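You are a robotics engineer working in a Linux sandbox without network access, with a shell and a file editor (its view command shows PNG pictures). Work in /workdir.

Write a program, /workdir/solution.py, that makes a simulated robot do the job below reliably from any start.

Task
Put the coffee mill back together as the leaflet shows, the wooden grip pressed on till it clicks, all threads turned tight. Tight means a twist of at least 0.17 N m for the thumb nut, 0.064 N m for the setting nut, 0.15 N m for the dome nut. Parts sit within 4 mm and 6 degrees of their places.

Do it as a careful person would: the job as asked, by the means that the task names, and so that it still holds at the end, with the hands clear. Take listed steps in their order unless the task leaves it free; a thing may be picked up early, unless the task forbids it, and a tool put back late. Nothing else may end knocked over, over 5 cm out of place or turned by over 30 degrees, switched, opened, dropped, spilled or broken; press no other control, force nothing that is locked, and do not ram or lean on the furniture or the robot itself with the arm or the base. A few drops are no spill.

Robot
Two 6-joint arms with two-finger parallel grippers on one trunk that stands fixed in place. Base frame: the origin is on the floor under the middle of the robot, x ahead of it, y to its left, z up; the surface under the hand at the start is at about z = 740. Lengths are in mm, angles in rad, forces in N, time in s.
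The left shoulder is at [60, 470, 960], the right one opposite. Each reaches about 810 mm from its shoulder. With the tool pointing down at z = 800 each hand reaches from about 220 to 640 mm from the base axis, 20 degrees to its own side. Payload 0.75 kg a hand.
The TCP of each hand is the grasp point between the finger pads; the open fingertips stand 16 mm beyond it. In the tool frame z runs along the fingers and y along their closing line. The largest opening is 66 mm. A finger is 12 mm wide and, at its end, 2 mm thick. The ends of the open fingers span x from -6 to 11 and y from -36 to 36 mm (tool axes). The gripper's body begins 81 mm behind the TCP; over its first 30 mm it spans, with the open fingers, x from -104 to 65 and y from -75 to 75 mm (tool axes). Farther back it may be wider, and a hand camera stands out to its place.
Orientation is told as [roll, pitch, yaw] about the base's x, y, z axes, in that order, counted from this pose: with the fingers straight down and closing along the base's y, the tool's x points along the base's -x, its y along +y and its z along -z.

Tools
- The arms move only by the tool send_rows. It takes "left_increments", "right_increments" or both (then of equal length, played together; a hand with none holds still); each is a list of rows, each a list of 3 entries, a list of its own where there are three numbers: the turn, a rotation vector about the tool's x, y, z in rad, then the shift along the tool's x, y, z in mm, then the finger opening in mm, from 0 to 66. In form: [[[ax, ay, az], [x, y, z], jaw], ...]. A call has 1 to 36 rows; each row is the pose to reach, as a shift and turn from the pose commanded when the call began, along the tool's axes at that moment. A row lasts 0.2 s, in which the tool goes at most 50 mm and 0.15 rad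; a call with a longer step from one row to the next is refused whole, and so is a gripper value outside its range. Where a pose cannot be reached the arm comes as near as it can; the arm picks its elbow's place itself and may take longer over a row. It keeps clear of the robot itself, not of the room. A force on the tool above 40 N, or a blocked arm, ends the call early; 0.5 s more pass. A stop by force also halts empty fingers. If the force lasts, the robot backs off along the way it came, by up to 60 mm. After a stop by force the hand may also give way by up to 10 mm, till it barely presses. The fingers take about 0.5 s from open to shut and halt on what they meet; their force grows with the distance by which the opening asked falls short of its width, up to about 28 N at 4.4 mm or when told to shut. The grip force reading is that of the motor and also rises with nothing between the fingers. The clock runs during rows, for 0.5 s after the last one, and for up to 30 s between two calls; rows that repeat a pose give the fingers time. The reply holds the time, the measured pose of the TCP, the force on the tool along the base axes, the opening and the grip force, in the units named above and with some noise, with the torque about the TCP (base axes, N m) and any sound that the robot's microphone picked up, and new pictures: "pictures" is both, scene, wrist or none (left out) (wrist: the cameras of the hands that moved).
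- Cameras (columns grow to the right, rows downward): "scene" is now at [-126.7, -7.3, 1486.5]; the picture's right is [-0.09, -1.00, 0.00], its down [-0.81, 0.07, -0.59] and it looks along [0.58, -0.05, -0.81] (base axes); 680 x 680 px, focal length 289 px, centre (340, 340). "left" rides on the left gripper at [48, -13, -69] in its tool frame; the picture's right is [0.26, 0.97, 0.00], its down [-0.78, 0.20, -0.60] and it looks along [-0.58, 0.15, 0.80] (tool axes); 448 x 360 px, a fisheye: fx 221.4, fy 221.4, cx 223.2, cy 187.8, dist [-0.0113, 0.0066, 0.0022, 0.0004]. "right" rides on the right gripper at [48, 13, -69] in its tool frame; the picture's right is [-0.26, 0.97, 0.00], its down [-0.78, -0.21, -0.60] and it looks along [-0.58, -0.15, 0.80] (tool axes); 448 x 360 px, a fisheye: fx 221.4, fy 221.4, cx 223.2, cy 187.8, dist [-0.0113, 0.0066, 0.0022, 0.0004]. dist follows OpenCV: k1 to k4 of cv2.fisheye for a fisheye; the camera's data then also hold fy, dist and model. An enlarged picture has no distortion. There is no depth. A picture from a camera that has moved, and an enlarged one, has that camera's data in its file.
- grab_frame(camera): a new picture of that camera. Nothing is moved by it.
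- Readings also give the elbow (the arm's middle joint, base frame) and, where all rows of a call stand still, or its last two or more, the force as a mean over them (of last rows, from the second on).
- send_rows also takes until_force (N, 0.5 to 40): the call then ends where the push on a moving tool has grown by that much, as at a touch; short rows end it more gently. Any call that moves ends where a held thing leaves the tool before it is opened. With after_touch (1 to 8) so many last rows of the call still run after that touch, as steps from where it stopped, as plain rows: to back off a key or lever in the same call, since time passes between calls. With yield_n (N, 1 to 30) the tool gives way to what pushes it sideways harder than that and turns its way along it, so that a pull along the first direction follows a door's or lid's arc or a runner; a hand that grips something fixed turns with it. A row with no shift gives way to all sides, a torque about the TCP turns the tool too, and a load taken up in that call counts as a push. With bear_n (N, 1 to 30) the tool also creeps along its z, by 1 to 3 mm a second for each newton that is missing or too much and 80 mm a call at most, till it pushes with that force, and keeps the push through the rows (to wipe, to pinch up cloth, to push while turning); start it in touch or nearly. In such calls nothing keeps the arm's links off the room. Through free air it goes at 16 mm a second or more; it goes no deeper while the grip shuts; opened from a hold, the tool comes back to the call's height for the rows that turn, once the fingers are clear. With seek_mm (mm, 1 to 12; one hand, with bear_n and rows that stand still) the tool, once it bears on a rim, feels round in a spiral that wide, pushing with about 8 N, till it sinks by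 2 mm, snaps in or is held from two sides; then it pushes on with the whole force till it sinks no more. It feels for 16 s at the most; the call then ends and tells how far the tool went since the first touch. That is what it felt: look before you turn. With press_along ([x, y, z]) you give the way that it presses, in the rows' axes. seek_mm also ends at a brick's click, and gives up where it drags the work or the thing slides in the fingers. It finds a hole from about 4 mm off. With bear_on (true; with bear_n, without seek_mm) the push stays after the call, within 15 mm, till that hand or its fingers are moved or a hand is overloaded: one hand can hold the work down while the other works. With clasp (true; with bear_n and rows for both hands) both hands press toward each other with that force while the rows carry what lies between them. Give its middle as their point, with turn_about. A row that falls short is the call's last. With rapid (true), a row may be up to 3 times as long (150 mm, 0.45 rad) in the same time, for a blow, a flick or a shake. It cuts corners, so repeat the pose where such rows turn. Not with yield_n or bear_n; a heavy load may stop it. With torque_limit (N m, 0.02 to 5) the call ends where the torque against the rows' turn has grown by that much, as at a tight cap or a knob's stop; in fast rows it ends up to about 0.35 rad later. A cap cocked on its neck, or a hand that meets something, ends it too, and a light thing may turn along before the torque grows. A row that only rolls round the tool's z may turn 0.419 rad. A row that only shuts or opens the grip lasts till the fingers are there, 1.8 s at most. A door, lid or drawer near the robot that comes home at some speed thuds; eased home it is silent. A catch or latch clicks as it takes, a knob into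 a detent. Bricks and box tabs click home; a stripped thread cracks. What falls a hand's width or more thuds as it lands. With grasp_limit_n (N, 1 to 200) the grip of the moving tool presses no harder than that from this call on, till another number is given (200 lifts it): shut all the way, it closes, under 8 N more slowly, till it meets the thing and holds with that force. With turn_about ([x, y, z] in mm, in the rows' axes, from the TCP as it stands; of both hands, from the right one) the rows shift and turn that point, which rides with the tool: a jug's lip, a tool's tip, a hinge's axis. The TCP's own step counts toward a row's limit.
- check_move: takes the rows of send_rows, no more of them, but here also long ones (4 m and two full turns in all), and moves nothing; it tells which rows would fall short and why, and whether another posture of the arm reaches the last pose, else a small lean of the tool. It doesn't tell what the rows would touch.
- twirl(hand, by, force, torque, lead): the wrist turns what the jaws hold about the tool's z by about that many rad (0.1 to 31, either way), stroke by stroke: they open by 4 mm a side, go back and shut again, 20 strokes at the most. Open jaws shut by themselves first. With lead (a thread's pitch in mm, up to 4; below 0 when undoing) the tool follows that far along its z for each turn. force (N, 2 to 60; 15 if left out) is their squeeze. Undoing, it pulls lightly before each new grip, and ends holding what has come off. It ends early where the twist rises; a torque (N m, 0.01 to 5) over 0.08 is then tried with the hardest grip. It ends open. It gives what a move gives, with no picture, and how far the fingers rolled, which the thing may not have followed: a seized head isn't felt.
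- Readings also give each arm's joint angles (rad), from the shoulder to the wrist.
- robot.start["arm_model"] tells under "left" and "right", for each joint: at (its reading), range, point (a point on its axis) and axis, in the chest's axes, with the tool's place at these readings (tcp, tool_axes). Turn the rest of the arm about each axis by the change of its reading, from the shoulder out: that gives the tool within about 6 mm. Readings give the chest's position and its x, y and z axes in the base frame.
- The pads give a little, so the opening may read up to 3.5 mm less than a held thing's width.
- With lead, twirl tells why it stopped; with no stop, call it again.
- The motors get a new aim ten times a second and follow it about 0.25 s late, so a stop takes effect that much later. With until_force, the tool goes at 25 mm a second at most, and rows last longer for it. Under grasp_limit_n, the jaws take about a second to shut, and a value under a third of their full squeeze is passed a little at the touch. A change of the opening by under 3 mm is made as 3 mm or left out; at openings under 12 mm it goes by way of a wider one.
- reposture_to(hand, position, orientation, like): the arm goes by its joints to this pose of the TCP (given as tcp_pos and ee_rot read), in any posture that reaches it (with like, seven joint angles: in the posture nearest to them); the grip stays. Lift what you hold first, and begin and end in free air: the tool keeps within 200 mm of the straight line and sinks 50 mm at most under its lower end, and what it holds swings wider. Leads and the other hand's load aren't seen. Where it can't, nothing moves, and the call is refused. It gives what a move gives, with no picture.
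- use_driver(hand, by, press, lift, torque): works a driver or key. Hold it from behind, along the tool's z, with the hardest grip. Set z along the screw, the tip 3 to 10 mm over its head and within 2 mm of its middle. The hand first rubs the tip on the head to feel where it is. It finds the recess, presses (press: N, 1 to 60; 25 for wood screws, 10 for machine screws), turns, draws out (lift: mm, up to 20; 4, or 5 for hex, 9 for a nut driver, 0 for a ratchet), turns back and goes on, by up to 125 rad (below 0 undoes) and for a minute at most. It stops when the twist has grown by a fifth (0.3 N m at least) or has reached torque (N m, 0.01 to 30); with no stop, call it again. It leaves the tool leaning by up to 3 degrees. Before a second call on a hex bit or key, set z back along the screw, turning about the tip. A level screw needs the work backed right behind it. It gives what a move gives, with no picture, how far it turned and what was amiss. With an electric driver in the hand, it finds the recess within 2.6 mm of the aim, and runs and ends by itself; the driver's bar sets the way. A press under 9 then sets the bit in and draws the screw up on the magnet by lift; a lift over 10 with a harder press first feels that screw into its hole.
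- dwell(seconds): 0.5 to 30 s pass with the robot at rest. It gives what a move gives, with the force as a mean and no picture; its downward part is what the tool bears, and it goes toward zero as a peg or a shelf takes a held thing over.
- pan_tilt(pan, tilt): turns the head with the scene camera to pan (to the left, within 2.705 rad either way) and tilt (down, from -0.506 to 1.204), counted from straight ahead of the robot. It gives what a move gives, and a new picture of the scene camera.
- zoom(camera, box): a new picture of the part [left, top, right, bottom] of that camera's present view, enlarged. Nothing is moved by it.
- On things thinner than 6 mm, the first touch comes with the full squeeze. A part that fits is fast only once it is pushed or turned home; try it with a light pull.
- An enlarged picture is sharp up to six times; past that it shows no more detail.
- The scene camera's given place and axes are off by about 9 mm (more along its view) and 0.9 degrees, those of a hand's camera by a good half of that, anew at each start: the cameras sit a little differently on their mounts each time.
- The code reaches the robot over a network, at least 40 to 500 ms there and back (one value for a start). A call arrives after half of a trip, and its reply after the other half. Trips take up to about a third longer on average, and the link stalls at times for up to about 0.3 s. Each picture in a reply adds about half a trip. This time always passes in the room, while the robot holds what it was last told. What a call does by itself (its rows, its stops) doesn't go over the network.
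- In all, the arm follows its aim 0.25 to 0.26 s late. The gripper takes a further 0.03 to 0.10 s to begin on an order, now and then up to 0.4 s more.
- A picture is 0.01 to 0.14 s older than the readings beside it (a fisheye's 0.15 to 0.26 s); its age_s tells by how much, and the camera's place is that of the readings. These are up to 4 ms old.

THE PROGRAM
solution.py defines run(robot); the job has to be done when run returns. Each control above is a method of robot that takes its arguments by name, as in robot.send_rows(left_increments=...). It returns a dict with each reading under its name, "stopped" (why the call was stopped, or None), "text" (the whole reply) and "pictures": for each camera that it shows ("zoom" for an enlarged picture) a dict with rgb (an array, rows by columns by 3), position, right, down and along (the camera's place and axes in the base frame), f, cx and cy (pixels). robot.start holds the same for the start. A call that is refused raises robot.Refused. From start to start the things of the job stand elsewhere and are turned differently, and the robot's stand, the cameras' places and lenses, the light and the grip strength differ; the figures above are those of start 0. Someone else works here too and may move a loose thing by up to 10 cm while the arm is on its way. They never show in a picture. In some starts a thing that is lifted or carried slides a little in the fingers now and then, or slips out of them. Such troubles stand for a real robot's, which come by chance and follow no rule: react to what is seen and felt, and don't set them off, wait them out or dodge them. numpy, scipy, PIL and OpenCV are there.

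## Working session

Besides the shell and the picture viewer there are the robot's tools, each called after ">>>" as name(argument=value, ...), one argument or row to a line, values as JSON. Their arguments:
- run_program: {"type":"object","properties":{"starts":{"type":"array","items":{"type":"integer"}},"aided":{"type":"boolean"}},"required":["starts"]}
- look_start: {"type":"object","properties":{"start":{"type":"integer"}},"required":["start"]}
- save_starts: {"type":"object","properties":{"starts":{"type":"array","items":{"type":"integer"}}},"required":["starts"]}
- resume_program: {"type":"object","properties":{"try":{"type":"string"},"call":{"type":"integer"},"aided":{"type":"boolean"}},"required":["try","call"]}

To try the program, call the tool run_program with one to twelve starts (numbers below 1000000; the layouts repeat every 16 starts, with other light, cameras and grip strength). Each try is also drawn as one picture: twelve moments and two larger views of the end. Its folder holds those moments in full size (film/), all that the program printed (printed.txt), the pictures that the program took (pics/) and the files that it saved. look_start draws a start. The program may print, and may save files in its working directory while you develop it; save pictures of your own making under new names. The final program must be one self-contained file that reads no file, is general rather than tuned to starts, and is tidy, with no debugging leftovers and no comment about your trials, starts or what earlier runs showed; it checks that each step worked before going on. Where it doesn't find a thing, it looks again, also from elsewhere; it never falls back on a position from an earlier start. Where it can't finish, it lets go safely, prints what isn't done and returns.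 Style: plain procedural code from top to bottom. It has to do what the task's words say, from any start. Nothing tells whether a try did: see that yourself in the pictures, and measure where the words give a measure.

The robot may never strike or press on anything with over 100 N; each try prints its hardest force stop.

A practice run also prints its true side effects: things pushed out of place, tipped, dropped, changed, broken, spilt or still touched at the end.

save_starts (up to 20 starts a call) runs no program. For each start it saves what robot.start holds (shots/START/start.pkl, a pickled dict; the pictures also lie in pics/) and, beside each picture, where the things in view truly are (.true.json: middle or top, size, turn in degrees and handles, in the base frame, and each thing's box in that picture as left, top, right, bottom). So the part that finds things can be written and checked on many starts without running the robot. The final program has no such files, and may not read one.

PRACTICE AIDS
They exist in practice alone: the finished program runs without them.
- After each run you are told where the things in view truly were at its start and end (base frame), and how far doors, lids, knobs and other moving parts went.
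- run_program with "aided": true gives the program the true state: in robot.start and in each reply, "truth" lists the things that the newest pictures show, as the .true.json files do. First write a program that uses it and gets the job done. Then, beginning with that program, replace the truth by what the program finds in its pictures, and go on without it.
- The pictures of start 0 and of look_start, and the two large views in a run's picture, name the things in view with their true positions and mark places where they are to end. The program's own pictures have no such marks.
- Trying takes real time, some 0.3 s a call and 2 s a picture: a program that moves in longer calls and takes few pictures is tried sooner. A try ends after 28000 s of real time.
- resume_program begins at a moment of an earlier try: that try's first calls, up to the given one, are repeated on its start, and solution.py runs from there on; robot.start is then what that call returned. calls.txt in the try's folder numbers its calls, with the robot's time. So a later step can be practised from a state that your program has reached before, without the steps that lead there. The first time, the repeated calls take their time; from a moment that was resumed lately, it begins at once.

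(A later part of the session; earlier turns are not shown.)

```bash
cd /workdir && ls && ls src src/old dev && wc -l src/*.py
```

```text
__pycache__
dev
mkx.sh
pics
runs
shots
solution.py
src
start0
dev:
ba.py
base0.py
cal.pkl
dims.json
err.py
err2.py
fine.py
fine2.py
fine3.py
fine4.py
fit1.py
fit2.py
fit3.py
fit3b.py
fit3c.py
fit4.py
fit5.py
handfit.py
kin.py
lagfit.py
lagfit2.py
lagshow.py
lay.py
layouts.pkl
lib.py
models.py
mounts.pkl
plantest.py
plantest2.py
plot.py
sh.py
t1.py
t2.py
tile.py
vis0.py
world.pkl

src:
1_shapes.py
2_vision.py
3_find.py
4_arm.py
5_plan.py
6_look.py
old

src/old:
x_arm.py
x_plan.py
  198 src/1_shapes.py
  207 src/2_vision.py
   93 src/3_find.py
  229 src/4_arm.py
  162 src/5_plan.py
  156 src/6_look.py
 1045 total
```

```bash
cd /workdir && cat src/1_shapes.py src/2_vision.py
```

```text
"""Puts the coffee mill together as its leaflet shows.

The parts are found by fitting the edges of their shapes to the pictures. The same fits tell how the cameras sit and
how far the joints are off their readings. Lengths are in mm; a pose is a 4 x 4 matrix in the base frame.
"""
import cv2
import numpy as np
from numpy.linalg import inv, norm
from scipy import sparse
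from scipy.optimize import least_squares
from scipy.spatial import ConvexHull, cKDTree
from scipy.spatial.transform import Rotation

TABLE = 740.0


# ---------------------------------------------------------------- poses

def turn(vector):
    return cv2.Rodrigues(np.array(vector, float))[0]


def frame(place=(0, 0, 0), axes=np.eye(3)):
    pose = np.eye(4)
    pose[:3, :3] = axes
    pose[:3, 3] = place
    return pose


def flat(x=0, y=0, z=0, yaw=0):
    """A level pose; yaw is in degrees."""
    return frame([x, y, z], turn([0, 0, np.radians(yaw)]))


def apply(pose, points):
    return np.asarray(points, float) @ pose[:3, :3].T + pose[:3, 3]


def unit(vectors):
    return vectors / (norm(vectors, axis=-1, keepdims=True) + 1e-12)


def raised(pose, height):
    return frame([0, 0, height]) @ pose


def nudged(pose, change):
    """The pose shifted by change[:3] and turned about its own origin by change[3:], both along the base axes."""
    return frame(pose[:3, 3] + change[:3], turn(change[3:]) @ pose[:3, :3])


def change_to(goal, pose):
    return np.r_[goal[:3, 3] - pose[:3, 3], Rotation.from_matrix(goal[:3, :3] @ pose[:3, :3].T).as_rotvec()]


def yaw_of(pose):
    return np.degrees(np.arctan2(pose[1, 0], pose[0, 0]))


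def tilt_of(pose):
    return np.degrees(np.arccos(np.clip(pose[2, 2], -1, 1)))


def aligned(pose, axis=(0, 0, 1)):
    """The pose turned the shortest way till its z lies along the axis."""
    across = np.cross(pose[:3, 2], axis)
    return nudged(pose, np.r_[0, 0, 0, unit(across) * np.arctan2(norm(across), pose[:3, 2] @ axis)])


def grid(*ranges):
    return np.array(np.meshgrid(*ranges, indexing='ij'), float).reshape(len(ranges), -1).T


def span(reach, step):
    return np.arange(-int(reach / step), int(reach / step) + 1) * step


# ---------------------------------------------------------------- shapes

def lathe(profile, sides=32, at=(0, 0)):
    """Corners and triangles of the solid that a list of (radius, height) sweeps."""
    angles = 2 * np.pi * np.arange(sides) / sides
    corners = [(at[0] + r * np.cos(a), at[1] + r * np.sin(a), z) for r, z in profile for a in angles]
    faces = []
    for i in range(len(profile) - 1):
        for j in range(sides):
            a, b = i * sides + j, i * sides + (j + 1) % sides
            if profile[i][0]:
                faces.append((a, b, b + sides))
            if profile[i + 1][0]:
                faces.append((a, b + sides, a + sides))
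    return np.array(corners), np.array(faces)


def hull(corners):
    corners = np.array(corners, float)
    shell = ConvexHull(corners)
    faces = shell.simplices.copy()
    a, b, c = corners[faces.T]
    inward = (np.cross(b - a, c - a) * shell.equations[:, :3]).sum(1) < 0
    faces[inward] = faces[inward, ::-1]
    return corners, faces


def box(x0, x1, y0, y1, z0, z1):
    return hull(grid((x0, x1), (y0, y1), (z0, z1)))


def tube(outer, inner, height):
    return lathe([(inner, 0), (outer, 0), (outer, height), (inner, height), (inner, 0)])


def prism(radius, height, sides):
    return lathe([(0, 0), (radius, 0), (radius, height), (0, height)], sides)


def hole(radius, height, y=0):
    return lathe([(radius + .05, height + .02), (radius, height + .02), (radius, height - 1)], 32, (0, y))


def case_solids():
    solids = [box(-64.3, 64.3, -64.3, 64.3, .5, 8.3), box(-17.3, 17.3, -42.5, 42.5, 60.5, 66.9),
              box(-56.8, -48.9, -42.5, 42.5, 45.8, 83.9), box(48.9, 56.8, -42.5, 42.5, 8.7, 83.9)]
    for side in (-1, 1):
        solids += [box(-56.8, 56.8, side * 42.5, side * 56.8, 8.7, 83.9),
                   box(-56.8, 48.9, side * 30.2, side * 42.5, 8.7, 45.8),
                   lathe([(2.8, 83.9), (2.8, 142.3), (2, 143.3), (0, 143.3)], 12, (0, side * 50))]
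    return solids


def tray_solids():
    corners, faces = lathe([(3, 45.5), (3, 54), (7.8, 55.5), (7.8, 59.6), (4, 62.6), (0, 62.6)], 16)
    return [box(-45.5, -38.7, -28.7, 28.7, 0, 33.3), box(-38.7, 61.4, 24.6, 28.4, 0, 31.3),
            box(-38.7, 61.4, -28.4, -24.6, 0, 31.3), box(57.6, 61.4, -24.6, 24.6, 0, 31.3),
            box(-38.7, 57.6, -24.6, 24.6, 0, 3.7), (corners[:, ::-1] * [-1, 1, 1] + [0, 0, 17.7], faces)]


def mesh(solids, only_edges=None):
    """Joins solids, and lists the edges between faces that aren't in one plane."""
    starts = np.cumsum([0] + [len(corners) for corners, _ in solids])
    corners = np.vstack([corners for corners, _ in solids])
    faces = np.vstack([faces + start for (_, faces), start in zip(solids, starts)])
    a, b, c = corners[faces.T]
    normals = unit(np.cross(b - a, c - a))
    left_of = {(face[i], face[i - 2]): k for k, face in enumerate(faces.tolist()) for i in range(3)}
    edges = np.array([(i, j, k, left_of[j, i]) for (i, j), k in left_of.items()
                      if i < j and (j, i) in left_of and (not only_edges or (i, j) in only_edges)])
    bend = (normals[edges[:, 2]] * normals[edges[:, 3]]).sum(1)
    return dict(corners=corners, faces=faces, normals=normals, edges=edges[bend < .9999], sharp=bend[bend < .9999] < .6)


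def fingertip(side):
    """The forked end of a finger, whose pad lies at y = 0 of the tool."""
    inner = [(9, 0, 15.7), (-1.3, 0, 15.7), (-20.2, 5.2, -36), (-10, 5.2, -36), (1.5, 2, -4.6), (12.3, 5.2, -36),
             (25.4, 5.2, -36)]
    outer = [(9, 1.1, 15.7), (-1.3, 1.1, 15.7), (-20.7, 24.4, -36), (-10, 24.4, -36), (1.5, 9, -4.6),
             (12.3, 25.1, -36), (18.4, 25.1, -36)]
    faces = [(0, 4, 1), (1, 4, 3), (1, 3, 2), (0, 5, 4), (0, 6, 5)]
    faces += [(a + 7, c + 7, b + 7) for a, b, c in faces]
    for a in range(7):
        faces += [(a, (a + 1) % 7, (a + 1) % 7 + 7), (a, (a + 1) % 7 + 7, a + 7)]
    solid = np.array(inner + outer) * [1, side, 1], np.array(faces)[:, ::-side]
    return mesh([solid], [(0, 1), (1, 2), (3, 4), (4, 5), (0, 6), (7, 13), (8, 9), (7, 8)])


def finger_slices(sections, side=1):
    """Convex pieces of a finger, between cross sections given as (z, x from, x to, y from, y to)."""
    return [np.vstack([grid(s[1:3], s[3:], s[:1]) for s in pair]) * [1, side, 1]
            for pair in zip(sections, sections[1:])]


# Each part stands on z = 0 of its own frame. The case's front faces -x and its studs lie on the y axis.
SHAPES = {
    'case': mesh(case_solids()),
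    'board': mesh([box(-62, 62, -62, 62, 0, 7.4), hole(20.9, 7.4), hole(3.9, 7.4, 50), hole(3.9, 7.4, -50)]),
    'tray': mesh(tray_solids()),
    'hopper': mesh([lathe([(27.3, 0), (30.4, 0), (30.4, 7), (43.1, 31.7), (39.9, 31.7), (27.3, 7), (27.3, 0)], 48)]),
    'ring': mesh([lathe([(15.3, 0), (20.1, 0), (20.1, 19.7), (26, 19.7), (26, 24.7), (15.3, 24.7), (15.3, 0)], 40)]),
    'bridge': mesh([box(-9, 9, -61, 61, 0, 5.8), hole(4.5, 5.8), hole(3.75, 5.8, 50), hole(3.75, 5.8, -50)]),
    'crank': mesh([tube(9.6, 4.2, 13.8), box(-5.4, 5.4, -75, -8, 0, 5.3),
                   lathe([(0, 0), (7.9, 0), (7.9, 5.3), (3.2, 5.3), (3.2, 21), (0, 21)], 20, (0, -80.2))]),
    'spindle': mesh([lathe([(0, 0), (14, 0), (14, 7), (7.1, 28), (3.9, 28), (3.9, 111.7), (3, 113), (0, 113)], 24)]),
    'setting': mesh([prism(17, 9.9, 10), hole(4.3, 9.9)]),
    'thumb': mesh([prism(12.5, 12.9, 12), hole(3.3, 12.9)]),
    'dome': mesh([prism(12.6, 11, 8), lathe([(9.55, 11.02), (9.5, 11.02), (8.9, 13.9), (7.3, 16.4), (4.7, 18.2),
                                             (2.5, 19), (0, 19.3)], 24)]),
    'grip': mesh([lathe([(0, 0), (8.9, 0), (8.9, 20.9), (12.6, 21.9), (14.1, 23.2), (13.8, 31.7), (13, 33.5),
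                         (11, 35.3), (0, 37)])]),
    'spacer': mesh([tube(8, 4.5, 11.9)]),
    'collar': mesh([tube(9, 4.4, 8)]),
    'rest': mesh([box(-42.4, 42.4, 21, 29, 0, 9.5), box(-42.4, 42.4, -29, -21, 0, 9.5),
                  box(-5.8, 5.8, -21, 21, 0, 3.5)]),
}
FINGERTIPS = {side: fingertip(side) for side in (1, -1)}
FINGER_OUTLINE = [(17, -3, 11, -1, 3), (-27, -19, 24, 3, 23), (-50, -28, 35, 5, 31), (-80, -28, 32, 6, 33)]
FINGERS = {side: mesh([hull(piece) for piece in finger_slices(FINGER_OUTLINE, side)]) for side in (1, -1)}


# ---------------------------------------------------------------- edges in pictures

def piece(pose, shapes=(), spread=(0, 0, 0, 0, 0, 0)):
    """Something rigid for fit() to move: shapes is a list of (mesh, pose in the piece), spread is in mm and degrees."""
    return dict(pose=pose, guess=pose, shapes=list(shapes), spread=np.r_[spread[:3], np.radians(spread[3:])] + 1e-6,
                score=0.0, seen=0)


def camera_of(picture):
    axes = np.array([picture['right'], picture['down'], picture['along']]).T
    return frame(picture['position'], Rotation.from_matrix(axes).as_matrix())


def view_of(picture, rig, mount, screens=()):
    """A picture with its gradients. The camera sits at mount on the piece rig; screens on the rig block the sight."""
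    smooth = cv2.GaussianBlur(picture['rgb'].astype(np.float32), (0, 0), .9)
    level = cv2.blur(cv2.blur(smooth, (21, 21)), (21, 21)) + 25
    return dict(rgb=picture['rgb'], f=picture['f'], centre=np.array([picture['cx'], picture['cy']]) - .5,
                dist=picture.get('dist'), size=np.array(picture['rgb'].shape[1::-1]), rig=rig, mount=mount,
                screens=screens, dx=cv2.Sobel(smooth, cv2.CV_32F, 1, 0, scale=1 / 8) / level,
                dy=cv2.Sobel(smooth, cv2.CV_32F, 0, 1, scale=1 / 8) / level)


def eye(view):
    return view['rig']['pose'] @ view['mount']


def pixel(view, points):
    """Where points, given in the camera's frame, show in the picture."""
    if view['dist'] is None:
        return view['f'] * points[..., :2] / np.maximum(points[..., 2:], 1e-3) + view['centre']
    radius = np.hypot(points[..., 0], points[..., 1]) + 1e-9
    angle = np.arctan2(radius, points[..., 2])
    bent = angle * np.polyval([*view['dist'][::-1], 1], angle * angle)
    return view['f'] * (bent / radius)[..., None] * points[..., :2] + view['centre']


def in_picture(view, points):
    at = pixel(view, points)
    return (at > 4).all(-1) & (at < view['size'] - 5).all(-1) & (unit(points)[..., 2] > .5)


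def outline(view, pieces, spacing=4, crop=True):
    """For each piece the points on its visible edges and the edges' directions there, in the camera's frame."""
    to_camera = inv(eye(view))
    fronts, points, ways, owners = [], [], [], []
    for number, thing in enumerate([*pieces, piece(view['rig']['pose'], view['screens'])]):
        for shape, offset in thing['shapes']:
            pose = to_camera @ thing['pose'] @ offset
            corners, edges = apply(pose, shape['corners']), shape['edges']
            facing = ((shape['normals'] @ pose[:3, :3].T) * corners[shape['faces'][:, 0]]).sum(1) < 0
            fronts.append(corners[shape['faces'][facing]])
            if thing['spread'].max() < 1e-3:
                continue
            one, other = facing[edges[:, 2]], facing[edges[:, 3]]
            a, b = corners[edges[(one != other) | (shape['sharp'] & one), :2].T]
            lengths = norm(unit(a) - unit(b), axis=1) * view['f']
            ends = np.r_[0, np.cumsum(lengths)]
            along = np.arange(spacing / 2, ends[-1], spacing)
            i = np.searchsorted(ends, along) - 1
            points.append(a[i] + ((along - ends[i]) / lengths[i])[:, None] * (b - a)[i])
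            ways.append(unit(b - a)[i])
            owners.append(np.full(len(i), number))
    points, ways, owners = np.vstack(points), np.vstack(ways), np.concatenate(owners)
    shown = in_picture(view, points) | (not crop)
    rays = unit(points)
    ahead = (points - .7 * rays).astype(np.float32)
    for triangles in fronts:
        triangles = triangles[np.abs(np.linalg.det(triangles)) > 1e-3]
        if len(triangles):
            cone = unit(triangles.reshape(-1, 3))
            near = np.flatnonzero(shown & (rays @ cone.mean(0) >= (cone @ cone.mean(0)).min()))
            a, b, c = ahead[near] @ np.ascontiguousarray(inv(triangles).T, np.float32)
            shown[near[((a > 0) & (b > 0) & (c > 0) & (a + b + c > 1)).any(1)]] = False
    return [(points[shown & (owners == n)], ways[shown & (owners == n)]) for n in range(len(pieces))]


def edge_normals(view, points, ways):
    return unit(pixel(view, points + .01 * ways) - pixel(view, points))[:, ::-1] * [1, -1]


def nearby_edges(view, at, normals, reach):
    """Distances to the three strongest edges that cross each normal, and their weights."""
    steps = np.arange(-reach - 1, reach + 1.01, .5)
    tangents = normals[:, ::-1] * [1, -1]
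    across = along = 0
    for aside in (-1.5, 0, 1.5):
        spots = ((at + aside * tangents)[:, None] + steps[:, None] * normals[:, None]).astype(np.float32)
        dx, dy = (cv2.remap(view[key], spots, None, cv2.INTER_CUBIC) / 3 for key in ('dx', 'dy'))
        across = across + dx * normals[:, None, :1] + dy * normals[:, None, 1:]
        along = along + dx * tangents[:, None, :1] + dy * tangents[:, None, 1:]
    across, along = norm(across, axis=2), norm(along, axis=2)[:, 1:-1]
    before, here, after = across[:, :-2], across[:, 1:-1], across[:, 2:]
    weights = ((here > before) & (here >= after)) * here ** 2 / (here ** 2 + .04 ** 2 + 4 * along ** 2)
    distances = steps[1:-1] + .25 * (before - after) / np.minimum(before - 2 * here + after, -1e-9)
    best = np.argsort(-weights, axis=1)[:, :3]
    weights = np.take_along_axis(weights, best, 1)
    return np.take_along_axis(distances, best, 1) * (weights > .12), weights * (weights > .12)


def fit(views, pieces, reaches=(5, 3, 2)):
    """Moves the pieces and the cameras' rigs till the edges lie on those in the pictures, and scores each piece."""
    movers = list({id(thing): thing for thing in [*pieces, *(view['rig'] for view in views)]}.values())
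    columns = {id(thing): np.arange(6 * i, 6 * i + 6) for i, thing in enumerate(movers)}
    stiffness = np.concatenate([thing['spread'] for thing in movers]) ** -2.0
    for reach in reaches:
        blocks = []
        for view in views:
            camera, shown = eye(view), view.get('shows', pieces)
            for thing, (points, ways) in zip(shown, outline(view, shown)):
                if len(points):
                    at, normals, world = pixel(view, points), edge_normals(view, points, ways), apply(camera, points)
                    slope = np.stack([((pixel(view, points + .01 * axis) - at) * normals).sum(1) / .01
                                      for axis in camera[:3, :3]], 1)
                    slopes = np.hstack([slope, np.cross(world - thing['pose'][:3, 3], slope),
                                        -slope, -np.cross(world - view['rig']['pose'][:3, 3], slope)])
                    where = np.tile(np.r_[columns[id(thing)], columns[id(view['rig'])]], (len(points), 1))
                    found = nearby_edges(view, at, normals, reach * max(1, (view['f'] / 400) ** .5))
                    blocks.append((slopes, where, *found))
        if not blocks:
            return
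        slopes, where, distances, weights = map(np.vstack, zip(*blocks))
        jacobian = sparse.csr_matrix((slopes.ravel(), where.ravel(), 12 * np.arange(len(slopes) + 1)),
                                     (len(slopes), len(stiffness)))
        strayed = np.concatenate([change_to(thing['pose'], thing['guess']) for thing in movers])
        step = np.zeros(len(stiffness))
        for blur in np.geomspace(max(reach / 2, .7), max(reach / 6, .5), 6):
            belief = weights * np.exp(-.5 * ((distances - (jacobian @ step)[:, None]) / blur) ** 2)
            belief *= .25 / blur ** 2 / (belief.sum(1, keepdims=True) + .15)
            normal = (jacobian.T @ jacobian.multiply(belief.sum(1)[:, None])).toarray() + np.diag(stiffness)
            step = np.linalg.solve(normal, jacobian.T @ (belief * distances).sum(1) - stiffness * strayed)
        met = ((np.abs(distances - (jacobian @ step)[:, None]) < 1) & (weights > 0)).any(1)
        for thing in movers:
            own = (where[:, ::6] == columns[id(thing)][0]).any(1)
            thing['pose'] = nudged(thing['pose'], step[columns[id(thing)]])
            thing['seen'], thing['score'] = own.sum(), met[own].sum() / (own.sum() + 5)


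def edge_maps(view, blur):
    """How much each pixel looks like an edge of each of eight directions, compared with its surroundings."""
    if view.get('blur') != blur:
        xx, xy, yy = ((view[a] * view[b]).sum(2) for a, b in (('dx', 'dx'), ('dx', 'dy'), ('dy', 'dy')))
        maps = []
        for angle in np.arange(8) * np.pi / 8:
            c, s = float(np.cos(angle)), float(np.sin(angle))
            share = np.square((xx * c * c + 2 * xy * c * s + yy * s * s) / (xx + yy + 1e-9))
            fine = cv2.GaussianBlur(share * share * (xx + yy) / (xx + yy + .04 ** 2), (0, 0), blur)
            maps.append(np.pad((fine - cv2.blur(fine, (21, 21)))[1:-1, 1:-1], 1))
        view['maps'], view['blur'] = np.stack(maps), blur
    return view['maps']


def agreement(view, points, ways, shifts, turns=None, blur=1.5):
    """How well the edges match the picture after each shift (and turn); the poorer ones are given up early."""
    scores, alive = np.zeros(len(shifts)), np.arange(len(shifts))
    if len(points) < 8:
        return scores
    order = np.resize(np.random.default_rng(0).permutation(len(points)), 300)
    normals = edge_normals(view, points, ways)
    direction = np.round(np.arctan2(normals[:, 1], normals[:, 0]) * 8 / np.pi).astype(int) % 8
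    for some in np.split(order, [16, 70]):
        moved = points[some] if turns is None else points[some] @ turns[alive]
        at = np.clip(pixel(view, moved + shifts[alive, None]) + .5, 0, view['size'] - 1).astype(int)
        scores[alive] += edge_maps(view, blur)[direction[some], at[..., 1], at[..., 0]].sum(1) / len(order)
        alive = alive[np.argsort(-scores[alive])[:len(alive) // 10 + 30]]
    return scores


def slide(view, thing, others, shifts, turns=((0, 0, 0),)):
    """Gives the piece the best of the shifts and turns (degrees), as a start for fit()."""
    start, tries = thing['pose'], []
    for angles in np.radians(turns):
        thing['pose'] = nudged(start, np.r_[0, 0, 0, angles])
        scores = agreement(view, *outline(view, [thing, *others], 5)[0], shifts @ eye(view)[:3, :3])
        tries.append((scores.max(), np.r_[shifts[scores.argmax()], angles]))
    score, change = max(tries, key=lambda entry: entry[0])
    thing['pose'] = nudged(start, change) if score > 0 else start


def swivel(view, pieces):
    """Turns the view's rig about the camera till the pieces roughly match the picture."""
    points, ways = map(np.vstack, zip(*outline(view, pieces, 5)))
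    turns = Rotation.from_rotvec(np.radians(grid(span(10, .7), span(10, .7), span(7, 1.75)))).as_matrix()
    best = turns[agreement(view, points, ways, np.zeros((len(turns), 3)), turns).argmax()]
    view['rig']['pose'] = eye(view) @ frame(axes=best) @ inv(view['mount'])


def silhouette(view, pieces):
    mask = np.zeros(view['rgb'].shape[:2], np.uint8)
    for thing in pieces:
        for shape, offset in thing['shapes']:
            corners = apply(inv(eye(view)) @ thing['pose'] @ offset, shape['corners'])
            if corners[:, 2].min() > 10:
                for triangle in np.round(pixel(view, corners)).astype(np.int32)[shape['faces']]:
                    cv2.fillConvexPoly(mask, triangle, 1)
    return mask


def tints(view):
    """Each pixel's colour beside the picture's usual one, which is the table's: logs of red/green and blue/green."""
    if 'tints' not in view:
        colour = np.log(cv2.blur(view['rgb'], (3, 3)) + np.float32(8))
        colour = colour[..., ::2] - colour[..., 1:2]
        view['tints'] = colour - np.median(colour[::8, ::8], (0, 1))
    return view['tints']
```

```bash
cd /workdir && cat src/3_find.py src/4_arm.py
```

```text
# ---------------------------------------------------------------- finding the parts

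THINGS = {}  # name: pose; a name's first word is its kind
TINTS = {'case': (.2, -.19), 'board': (.13, -.02), 'tray': (.06, -.24), 'hopper': (.87, .11), 'ring': (-.21, .29),
         'bridge': (-.25, .33), 'crank': (-.25, .33), 'spindle': (-.04, .02), 'setting': (-.23, .31),
         'thumb': (-.02, -.53), 'dome': (-.17, .21), 'grip': (.04, -.24), 'spacer': (-.17, .12), 'collar': (0, -.55)}
SYMMETRY = {'case': 1, 'tray': 1, 'crank': 1, 'board': 2, 'bridge': 2}  # all other parts are round
FLATS = {'thumb': 12, 'setting': 10, 'dome': 8}


def kind_of(name):
    return name.split()[0]


def surface_dots(kind, spacing=4):
    shape = SHAPES[kind]
    dots = [shape['corners']]
    for a, b, c in shape['corners'][shape['faces']]:
        count = int(1.5 * norm([a - b, b - c, c - a], axis=1).max() / spacing) + 1
        i, j = np.tril_indices(count + 1)
        dots.append(a + np.outer(i, b - a) / count + np.outer(j, c - b) / count)
    dots = np.vstack(dots)
    if kind == 'board':
        dots = dots[norm(dots[:, :2], axis=1) > 20]
    return dots[np.unique(np.round(dots / spacing), axis=0, return_index=True)[1]]


DOTS = {kind: surface_dots(kind) for kind in SHAPES}


def dots_of(name, pose=None):
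    return apply(THINGS[name] if pose is None else pose, DOTS[kind_of(name)])


def part(name, spread=(0, 0, 0, 0, 0, 0), pose=None):
    return piece(THINGS[name] if pose is None else pose, [(SHAPES[kind_of(name)], np.eye(4))], spread)


def bystanders(place, *apart_from):
    """The known things near a place, as pieces that only block the sight."""
    return [part(name) for name, pose in THINGS.items()
            if name not in apart_from and norm(pose[:2, 3] - place[:2]) < 190]


def standing(name, height=TABLE, yaw=0, reach=180):
    """Upright poses of a part over the origin, in all directions that look different."""
    kind = kind_of(name)
    yaws = span(min(reach, 180 / SYMMETRY[kind]), 4) if kind in SYMMETRY else [0]
    return [flat(0, 0, height, yaw + more) for more in yaws]


def likely_places(view, name, places, lift):
    """The places where the part's middle would show in the picture, in its colour and not on a known thing."""
    kind = kind_of(name)
    middles = apply(inv(eye(view)), places + lift)
    places, middles = places[in_picture(view, middles)], middles[in_picture(view, middles)]
    if not len(places):
        return places
    alike = silhouette(view, [part(other) for other in THINGS if other != name]) == 0
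    if kind != 'spindle':  # it mirrors the table
        alike &= norm(tints(view) - np.float32(TINTS[kind]), axis=2) < .6 * norm(TINTS[kind])
    width = int(np.ptp(DOTS[kind][:, 0]) * view['f'] / np.median(middles[:, 2])) + 1
    at = pixel(view, middles).astype(int)
    return places[cv2.blur(alike.astype(np.float32), (width, width))[at[:, 1], at[:, 0]] > .12]


def search(views, name, stances, around=(465, -80), reach=(260, 480)):
    """Looks for a part in any of the stances all over an area. Gives a score from 0 to 1 and the best pose."""
    kind = kind_of(name)
    step = 3 if np.ptp(DOTS[kind][:, 0]) > 60 else 2
    area = grid(around[0] + span(reach[0], step), around[1] + span(reach[1], step), [0])
    hits = []
    for view in views:
        places = likely_places(view, name, area, [0, 0, dots_of(name, stances[0])[:, 2].mean()])
        for stance in stances if len(places) else ():
            stance = frame(dots_of(name, stance).mean(0) * [-1, -1, 0]) @ stance
            middle = np.median(places, 0)
            trial = part(name, (1, 1, 0, 0, 0, 0), frame(middle) @ stance)
            scores = agreement(view, *outline(view, [trial], 3, False)[0], (places - middle) @ eye(view)[:3, :3])
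            for _ in range(3):
                best = scores.argmax()
                hits.append((scores[best], frame(places[best]) @ stance, view))
                scores[norm(places - places[best], axis=1) < 6] = -1
    results = [(0, None)]
    for _, pose, view in sorted(hits, key=lambda hit: -hit[0])[:5]:
        trial = part(name, (3, 3, 0, 0, 0, 4), pose)
        fit([view], [trial, *bystanders(pose[:3, 3], name)], (3, 2))
        inside = tints(view)[cv2.erode(silhouette(view, [trial]), None) > 0]
        if len(inside):
            results.append((trial['score'] - max(0, norm(np.median(inside, 0) - TINTS[kind]) - .1), trial['pose']))
    return max(results, key=lambda result: result[0])


# ---------------------------------------------------------------- the arms

SHOULDERS = {'left': np.array([60., 470, 960]), 'right': np.array([60., -470, 960])}
UPPER_ARM, FOREARM, HAND = 305.85, 300.0, 199.7
LOWEST, HIGHEST = np.array([-3, -1.2, .4, -2.2, .35, -2.6]), np.array([3, 1.37, 2.7, 2.2, 2.1, 2.6])
DOWN = np.diag([-1., 1, -1])
ROBOT = {}  # the link to the robot and its latest readings
ARMS = {hand: dict(errors=np.zeros(9),  # of the six joint readings and of the shoulder's place
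                   mount=np.eye(4),  # how the hand's camera is off its given place
                   command=None,  # the joint angles last commanded
                   goal=None,  # the joint angles that they were to bring about
                   way=np.zeros(6),  # the direction in which each joint last went, against its friction
                   bias=np.zeros(6),  # what else each joint trails by, as under a load
                   jaw=66.0, held=None, grip=None, width=0.0) for hand in SHOULDERS}


class Mishap(Exception):
    """A step didn't go as planned."""


def call(control, **arguments):
    try:
        reply = getattr(ROBOT['link'], control)(**arguments)
    except ROBOT['link'].Refused as refusal:
        raise Mishap(f'{control} was refused: {refusal}') from None
    if 'left_tcp_pos' in reply:
        ROBOT['now'] = reply
    return reply


def reading(hand, what):
    return ROBOT['now'][f'{hand}_{what}']


def aim(place, yaw, tilt=0):
    """The tool's pose with the fingers tilted from straight down toward the direction yaw (degrees)."""
    return frame(place, turn([0, 0, np.radians(yaw)]) @ turn([0, -np.radians(tilt), 0]) @ DOWN)


def chain(hand, angles):
    """A point on each joint's axis, the axes, and the tool's pose."""
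    axes, axis_list = np.eye(3), []
    for angle, about in zip(angles, (2, 1, 1, 2, 1, 2)):
        axis_list.append(axes[:, about])
        axes = axes @ turn(np.eye(3)[about] * angle)
    shoulder = SHOULDERS[hand]
    elbow = shoulder + UPPER_ARM * turn(axis_list[1] * angles[1])[:, 2]
    wrist = elbow + FOREARM * axis_list[3]
    points = np.array([shoulder, shoulder, elbow, wrist, wrist, wrist])
    return points, np.array(axis_list), frame(wrist + HAND * axes[:, 2], axes)


def forward(hand, angles):
    return chain(hand, angles)[2]


def inverse(hand, pose):
    wrist = pose[:3, 3] - HAND * pose[:3, 2] - SHOULDERS[hand]
    elbow = np.arccos(min(1, (wrist @ wrist - UPPER_ARM ** 2 - FOREARM ** 2) / (2 * UPPER_ARM * FOREARM)))
    swing = np.arctan2(wrist[1], wrist[0])
    lean = np.arccos(wrist[2] / norm(wrist)) - np.arctan2(FOREARM * np.sin(elbow), UPPER_ARM + FOREARM * np.cos(elbow))
    rest = (turn([0, 0, swing]) @ turn([0, lean + elbow, 0])).T @ pose[:3, :3]
    return np.array([swing, lean, elbow, np.arctan2(rest[1, 2], rest[0, 2]), np.arccos(np.clip(rest[2, 2], -1, 1)),
                     np.arctan2(rest[2, 1], -rest[2, 0])])


def true_pose(hand, angles, errors=None):
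    errors = ARMS[hand]['errors'] if errors is None else errors
    return frame(errors[6:]) @ forward(hand, angles + errors[:6])


def angles_for(hand, pose):
    errors = ARMS[hand]['errors']
    return inverse(hand, frame(-errors[6:]) @ pose) - errors[:6]


def read_pose(hand):
    return frame(reading(hand, 'tcp_pos'), Rotation.from_euler('xyz', reading(hand, 'ee_rot')).as_matrix() @ DOWN)


def joints(hand):
    return inverse(hand, read_pose(hand))


def tool(hand):
    return true_pose(hand, joints(hand))


def lag(hand, angles):
    """How far the soft joints trail their command: by friction, by the links' weight and by the load."""
    points, axes, pose = chain(hand, angles)
    weight = np.zeros(6)
    for mass, middle, borne_by in ((.8, points[1:3].mean(0), 2), (.9, points[2:4].mean(0), 3),
                                   (.9, apply(pose, [-12, 0, -115]), 6)):
        weight[:borne_by] += (axes * np.cross(middle - points, [0, 0, -.00981 * mass])).sum(1)[:borne_by]
    friction = ARMS[hand]['way'] * [4, 3 + 1.25 * abs(weight[1]), 8, 2.6, 2.1, 5]
    return (friction - weight * [0, 2.45, 2.75, 10, 6, 0]) / 1000 + ARMS[hand]['bias']


def learn_lag(hand):
    """Takes what the arm now trails by as what it will trail by on its further way."""
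    arm = ARMS[hand]
    arm['goal'] = joints(hand)
    arm['bias'] += arm['command'] - arm['goal'] - lag(hand, arm['goal'])


def anchor(hand):
    """Commands the present pose outright, so that the rows that follow start from a known command."""
    arm = ARMS[hand]
    arm.update(goal=joints(hand), way=np.zeros(6), bias=np.zeros(6))
    command = arm['goal'] + lag(hand, arm['goal'])
    pose = forward(hand, command)
    call('reposture_to', hand=hand, position=pose[:3, 3].tolist(), like=reading(hand, 'joint angles'),
         orientation=Rotation.from_matrix(pose[:3, :3] @ DOWN).as_euler('xyz').tolist())
    arm['command'] = command


def send(hand, commands, **options):
    """Sends one row for each set of joint angles. Tells whether the torque limit among the options ended the call."""
    arm = ARMS[hand]
    for first in range(0, len(commands), 36):
        start = inv(forward(hand, arm['command']))
        steps = [change_to(start @ forward(hand, angles), np.eye(4)) for angles in commands[first:first + 36]]
        rows = [[step[3:].tolist(), step[:3].tolist(), float(arm['jaw'])] for step in steps]
        stopped = call('send_rows', **{f'{hand}_increments': rows}, **options)['stopped']
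        arm['command'] = commands[first:first + 36][-1]
        if stopped:
            arm.update(command=joints(hand), goal=joints(hand), way=np.zeros(6))
            if 'torque' not in stopped:
                raise Mishap(stopped)
            return True
    if arm['held'] and reading(hand, 'width') < .4 * arm['width'] - .5:
        raise Mishap(f'the {arm["held"]} left the fingers')
    return False


def follow(hand, path, settle=True):
    """Leads the joints through a list of angles. To settle, the command ends where friction keeps them still."""
    arm, commands = ARMS[hand], []
    for angles in path:
        arm['way'] = np.clip(arm['way'] + (angles - arm['goal']) / .002, -1, 1)
        arm['goal'] = angles
        commands.append(angles + lag(hand, angles))
    if settle:
        arm['way'] = np.zeros(6)
        commands += [commands[-1], arm['goal'] + lag(hand, arm['goal'])]
    send(hand, commands)


def path_between(hand, start, end, speed, straight):
    """Joint angles, row by row, that ease from start to end at no more than speed mm a row."""
    first = forward(hand, start)
    change = change_to(forward(hand, end), first)

    def on_the_way(share):
        return inverse(hand, nudged(first, share * change)) if straight else start + share * (end - start)

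    poses = [forward(hand, on_the_way(share)) for share in np.linspace(0, 1, 9)]
    steps = np.array([change_to(b, a) for a, b in zip(poses, poses[1:])])
    rows = max(norm(steps[:, :3], axis=1).max() / speed, norm(steps[:, 3:], axis=1).max() / min(.12, speed / 170),
               np.abs(end - start).max() / 8 / .16)
    count = int(np.ceil(4 * np.pi * rows + .01))
    return [on_the_way((1 - np.cos(np.pi * (i + 1) / count)) / 2) for i in range(count)]


def move(hand, pose, speed=8, settle=True):
    follow(hand, path_between(hand, ARMS[hand]['goal'], angles_for(hand, pose), speed, True), settle)


def move_exactly(hand, pose, speed=8):
    move(hand, pose, speed)
    if np.abs(pose[:3, 3] - tool(hand)[:3, 3]).max() > 1.5:
        learn_lag(hand)
        move(hand, pose, 5)


def shift(hand, by, rows=1):
    """Shifts the command as it stands; against something solid that makes about 0.6 N for each mm."""
    start = forward(hand, ARMS[hand]['command'])
    send(hand, [inverse(hand, frame(np.multiply(by, (i + 1) / rows)) @ start) for i in range(rows)])
    ARMS[hand]['goal'] = joints(hand)


def roll(hand, angle, rate=.4, **options):
    """Turns the wrist, clockwise as seen from behind the tool."""
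    count = int(abs(angle) / rate) + 1
    start = ARMS[hand]['command']
    stopped = send(hand, [start + np.eye(6)[5] * angle * (i + 1) / count for i in range(count)], **options)
    ARMS[hand]['goal'] = joints(hand)
    return stopped


def set_jaw(hand, opening):
    ARMS[hand]['jaw'] = min(66, opening)
    send(hand, [ARMS[hand]['command']] * 2)
    return reading(hand, 'width')


def ease_off(hand):
    """Stops pushing on whatever the tool touches."""
    ARMS[hand].update(goal=joints(hand), way=np.zeros(6), bias=np.zeros(6))
    rest = joints(hand) + lag(hand, joints(hand))
    send(hand, [(rest + ARMS[hand]['command']) / 2, rest])


def glide(hand, pose, depth, point, step=1.2, force=4.0):
    """Sinks in small steps till the tool is depth below the pose, keeping a point of the tool on its line.

    Gives False where something bears the tool with the force before it gets there.
    """
    outward = turn([0, 0, joints(hand)[0]])
    free, least = [], np.inf
    for count in range(90):
        out, aside, above = (apply(tool(hand), point) - apply(pose, point)) @ outward
        if above < -depth:
            return True
        least = min(least, above + step * count)
        late = above + step * count - least
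        if late < 2 and len(free) < 8:
            free.append(reading(hand, 'force')[2])
        if late > 1.5 * force + 10 or late > force + 2.5 and reading(hand, 'force')[2] > np.median(free) + force:
            break
        least += .1
        wound = 500 * (ARMS[hand]['command'][0] - joints(hand)[0])
        shift(hand, outward @ [np.clip(-.3 * out, -.2, .2) * step, -.6 * aside - 3 * np.clip(aside / .6, -1, 1) - wound,
                               -step])
    return False
```

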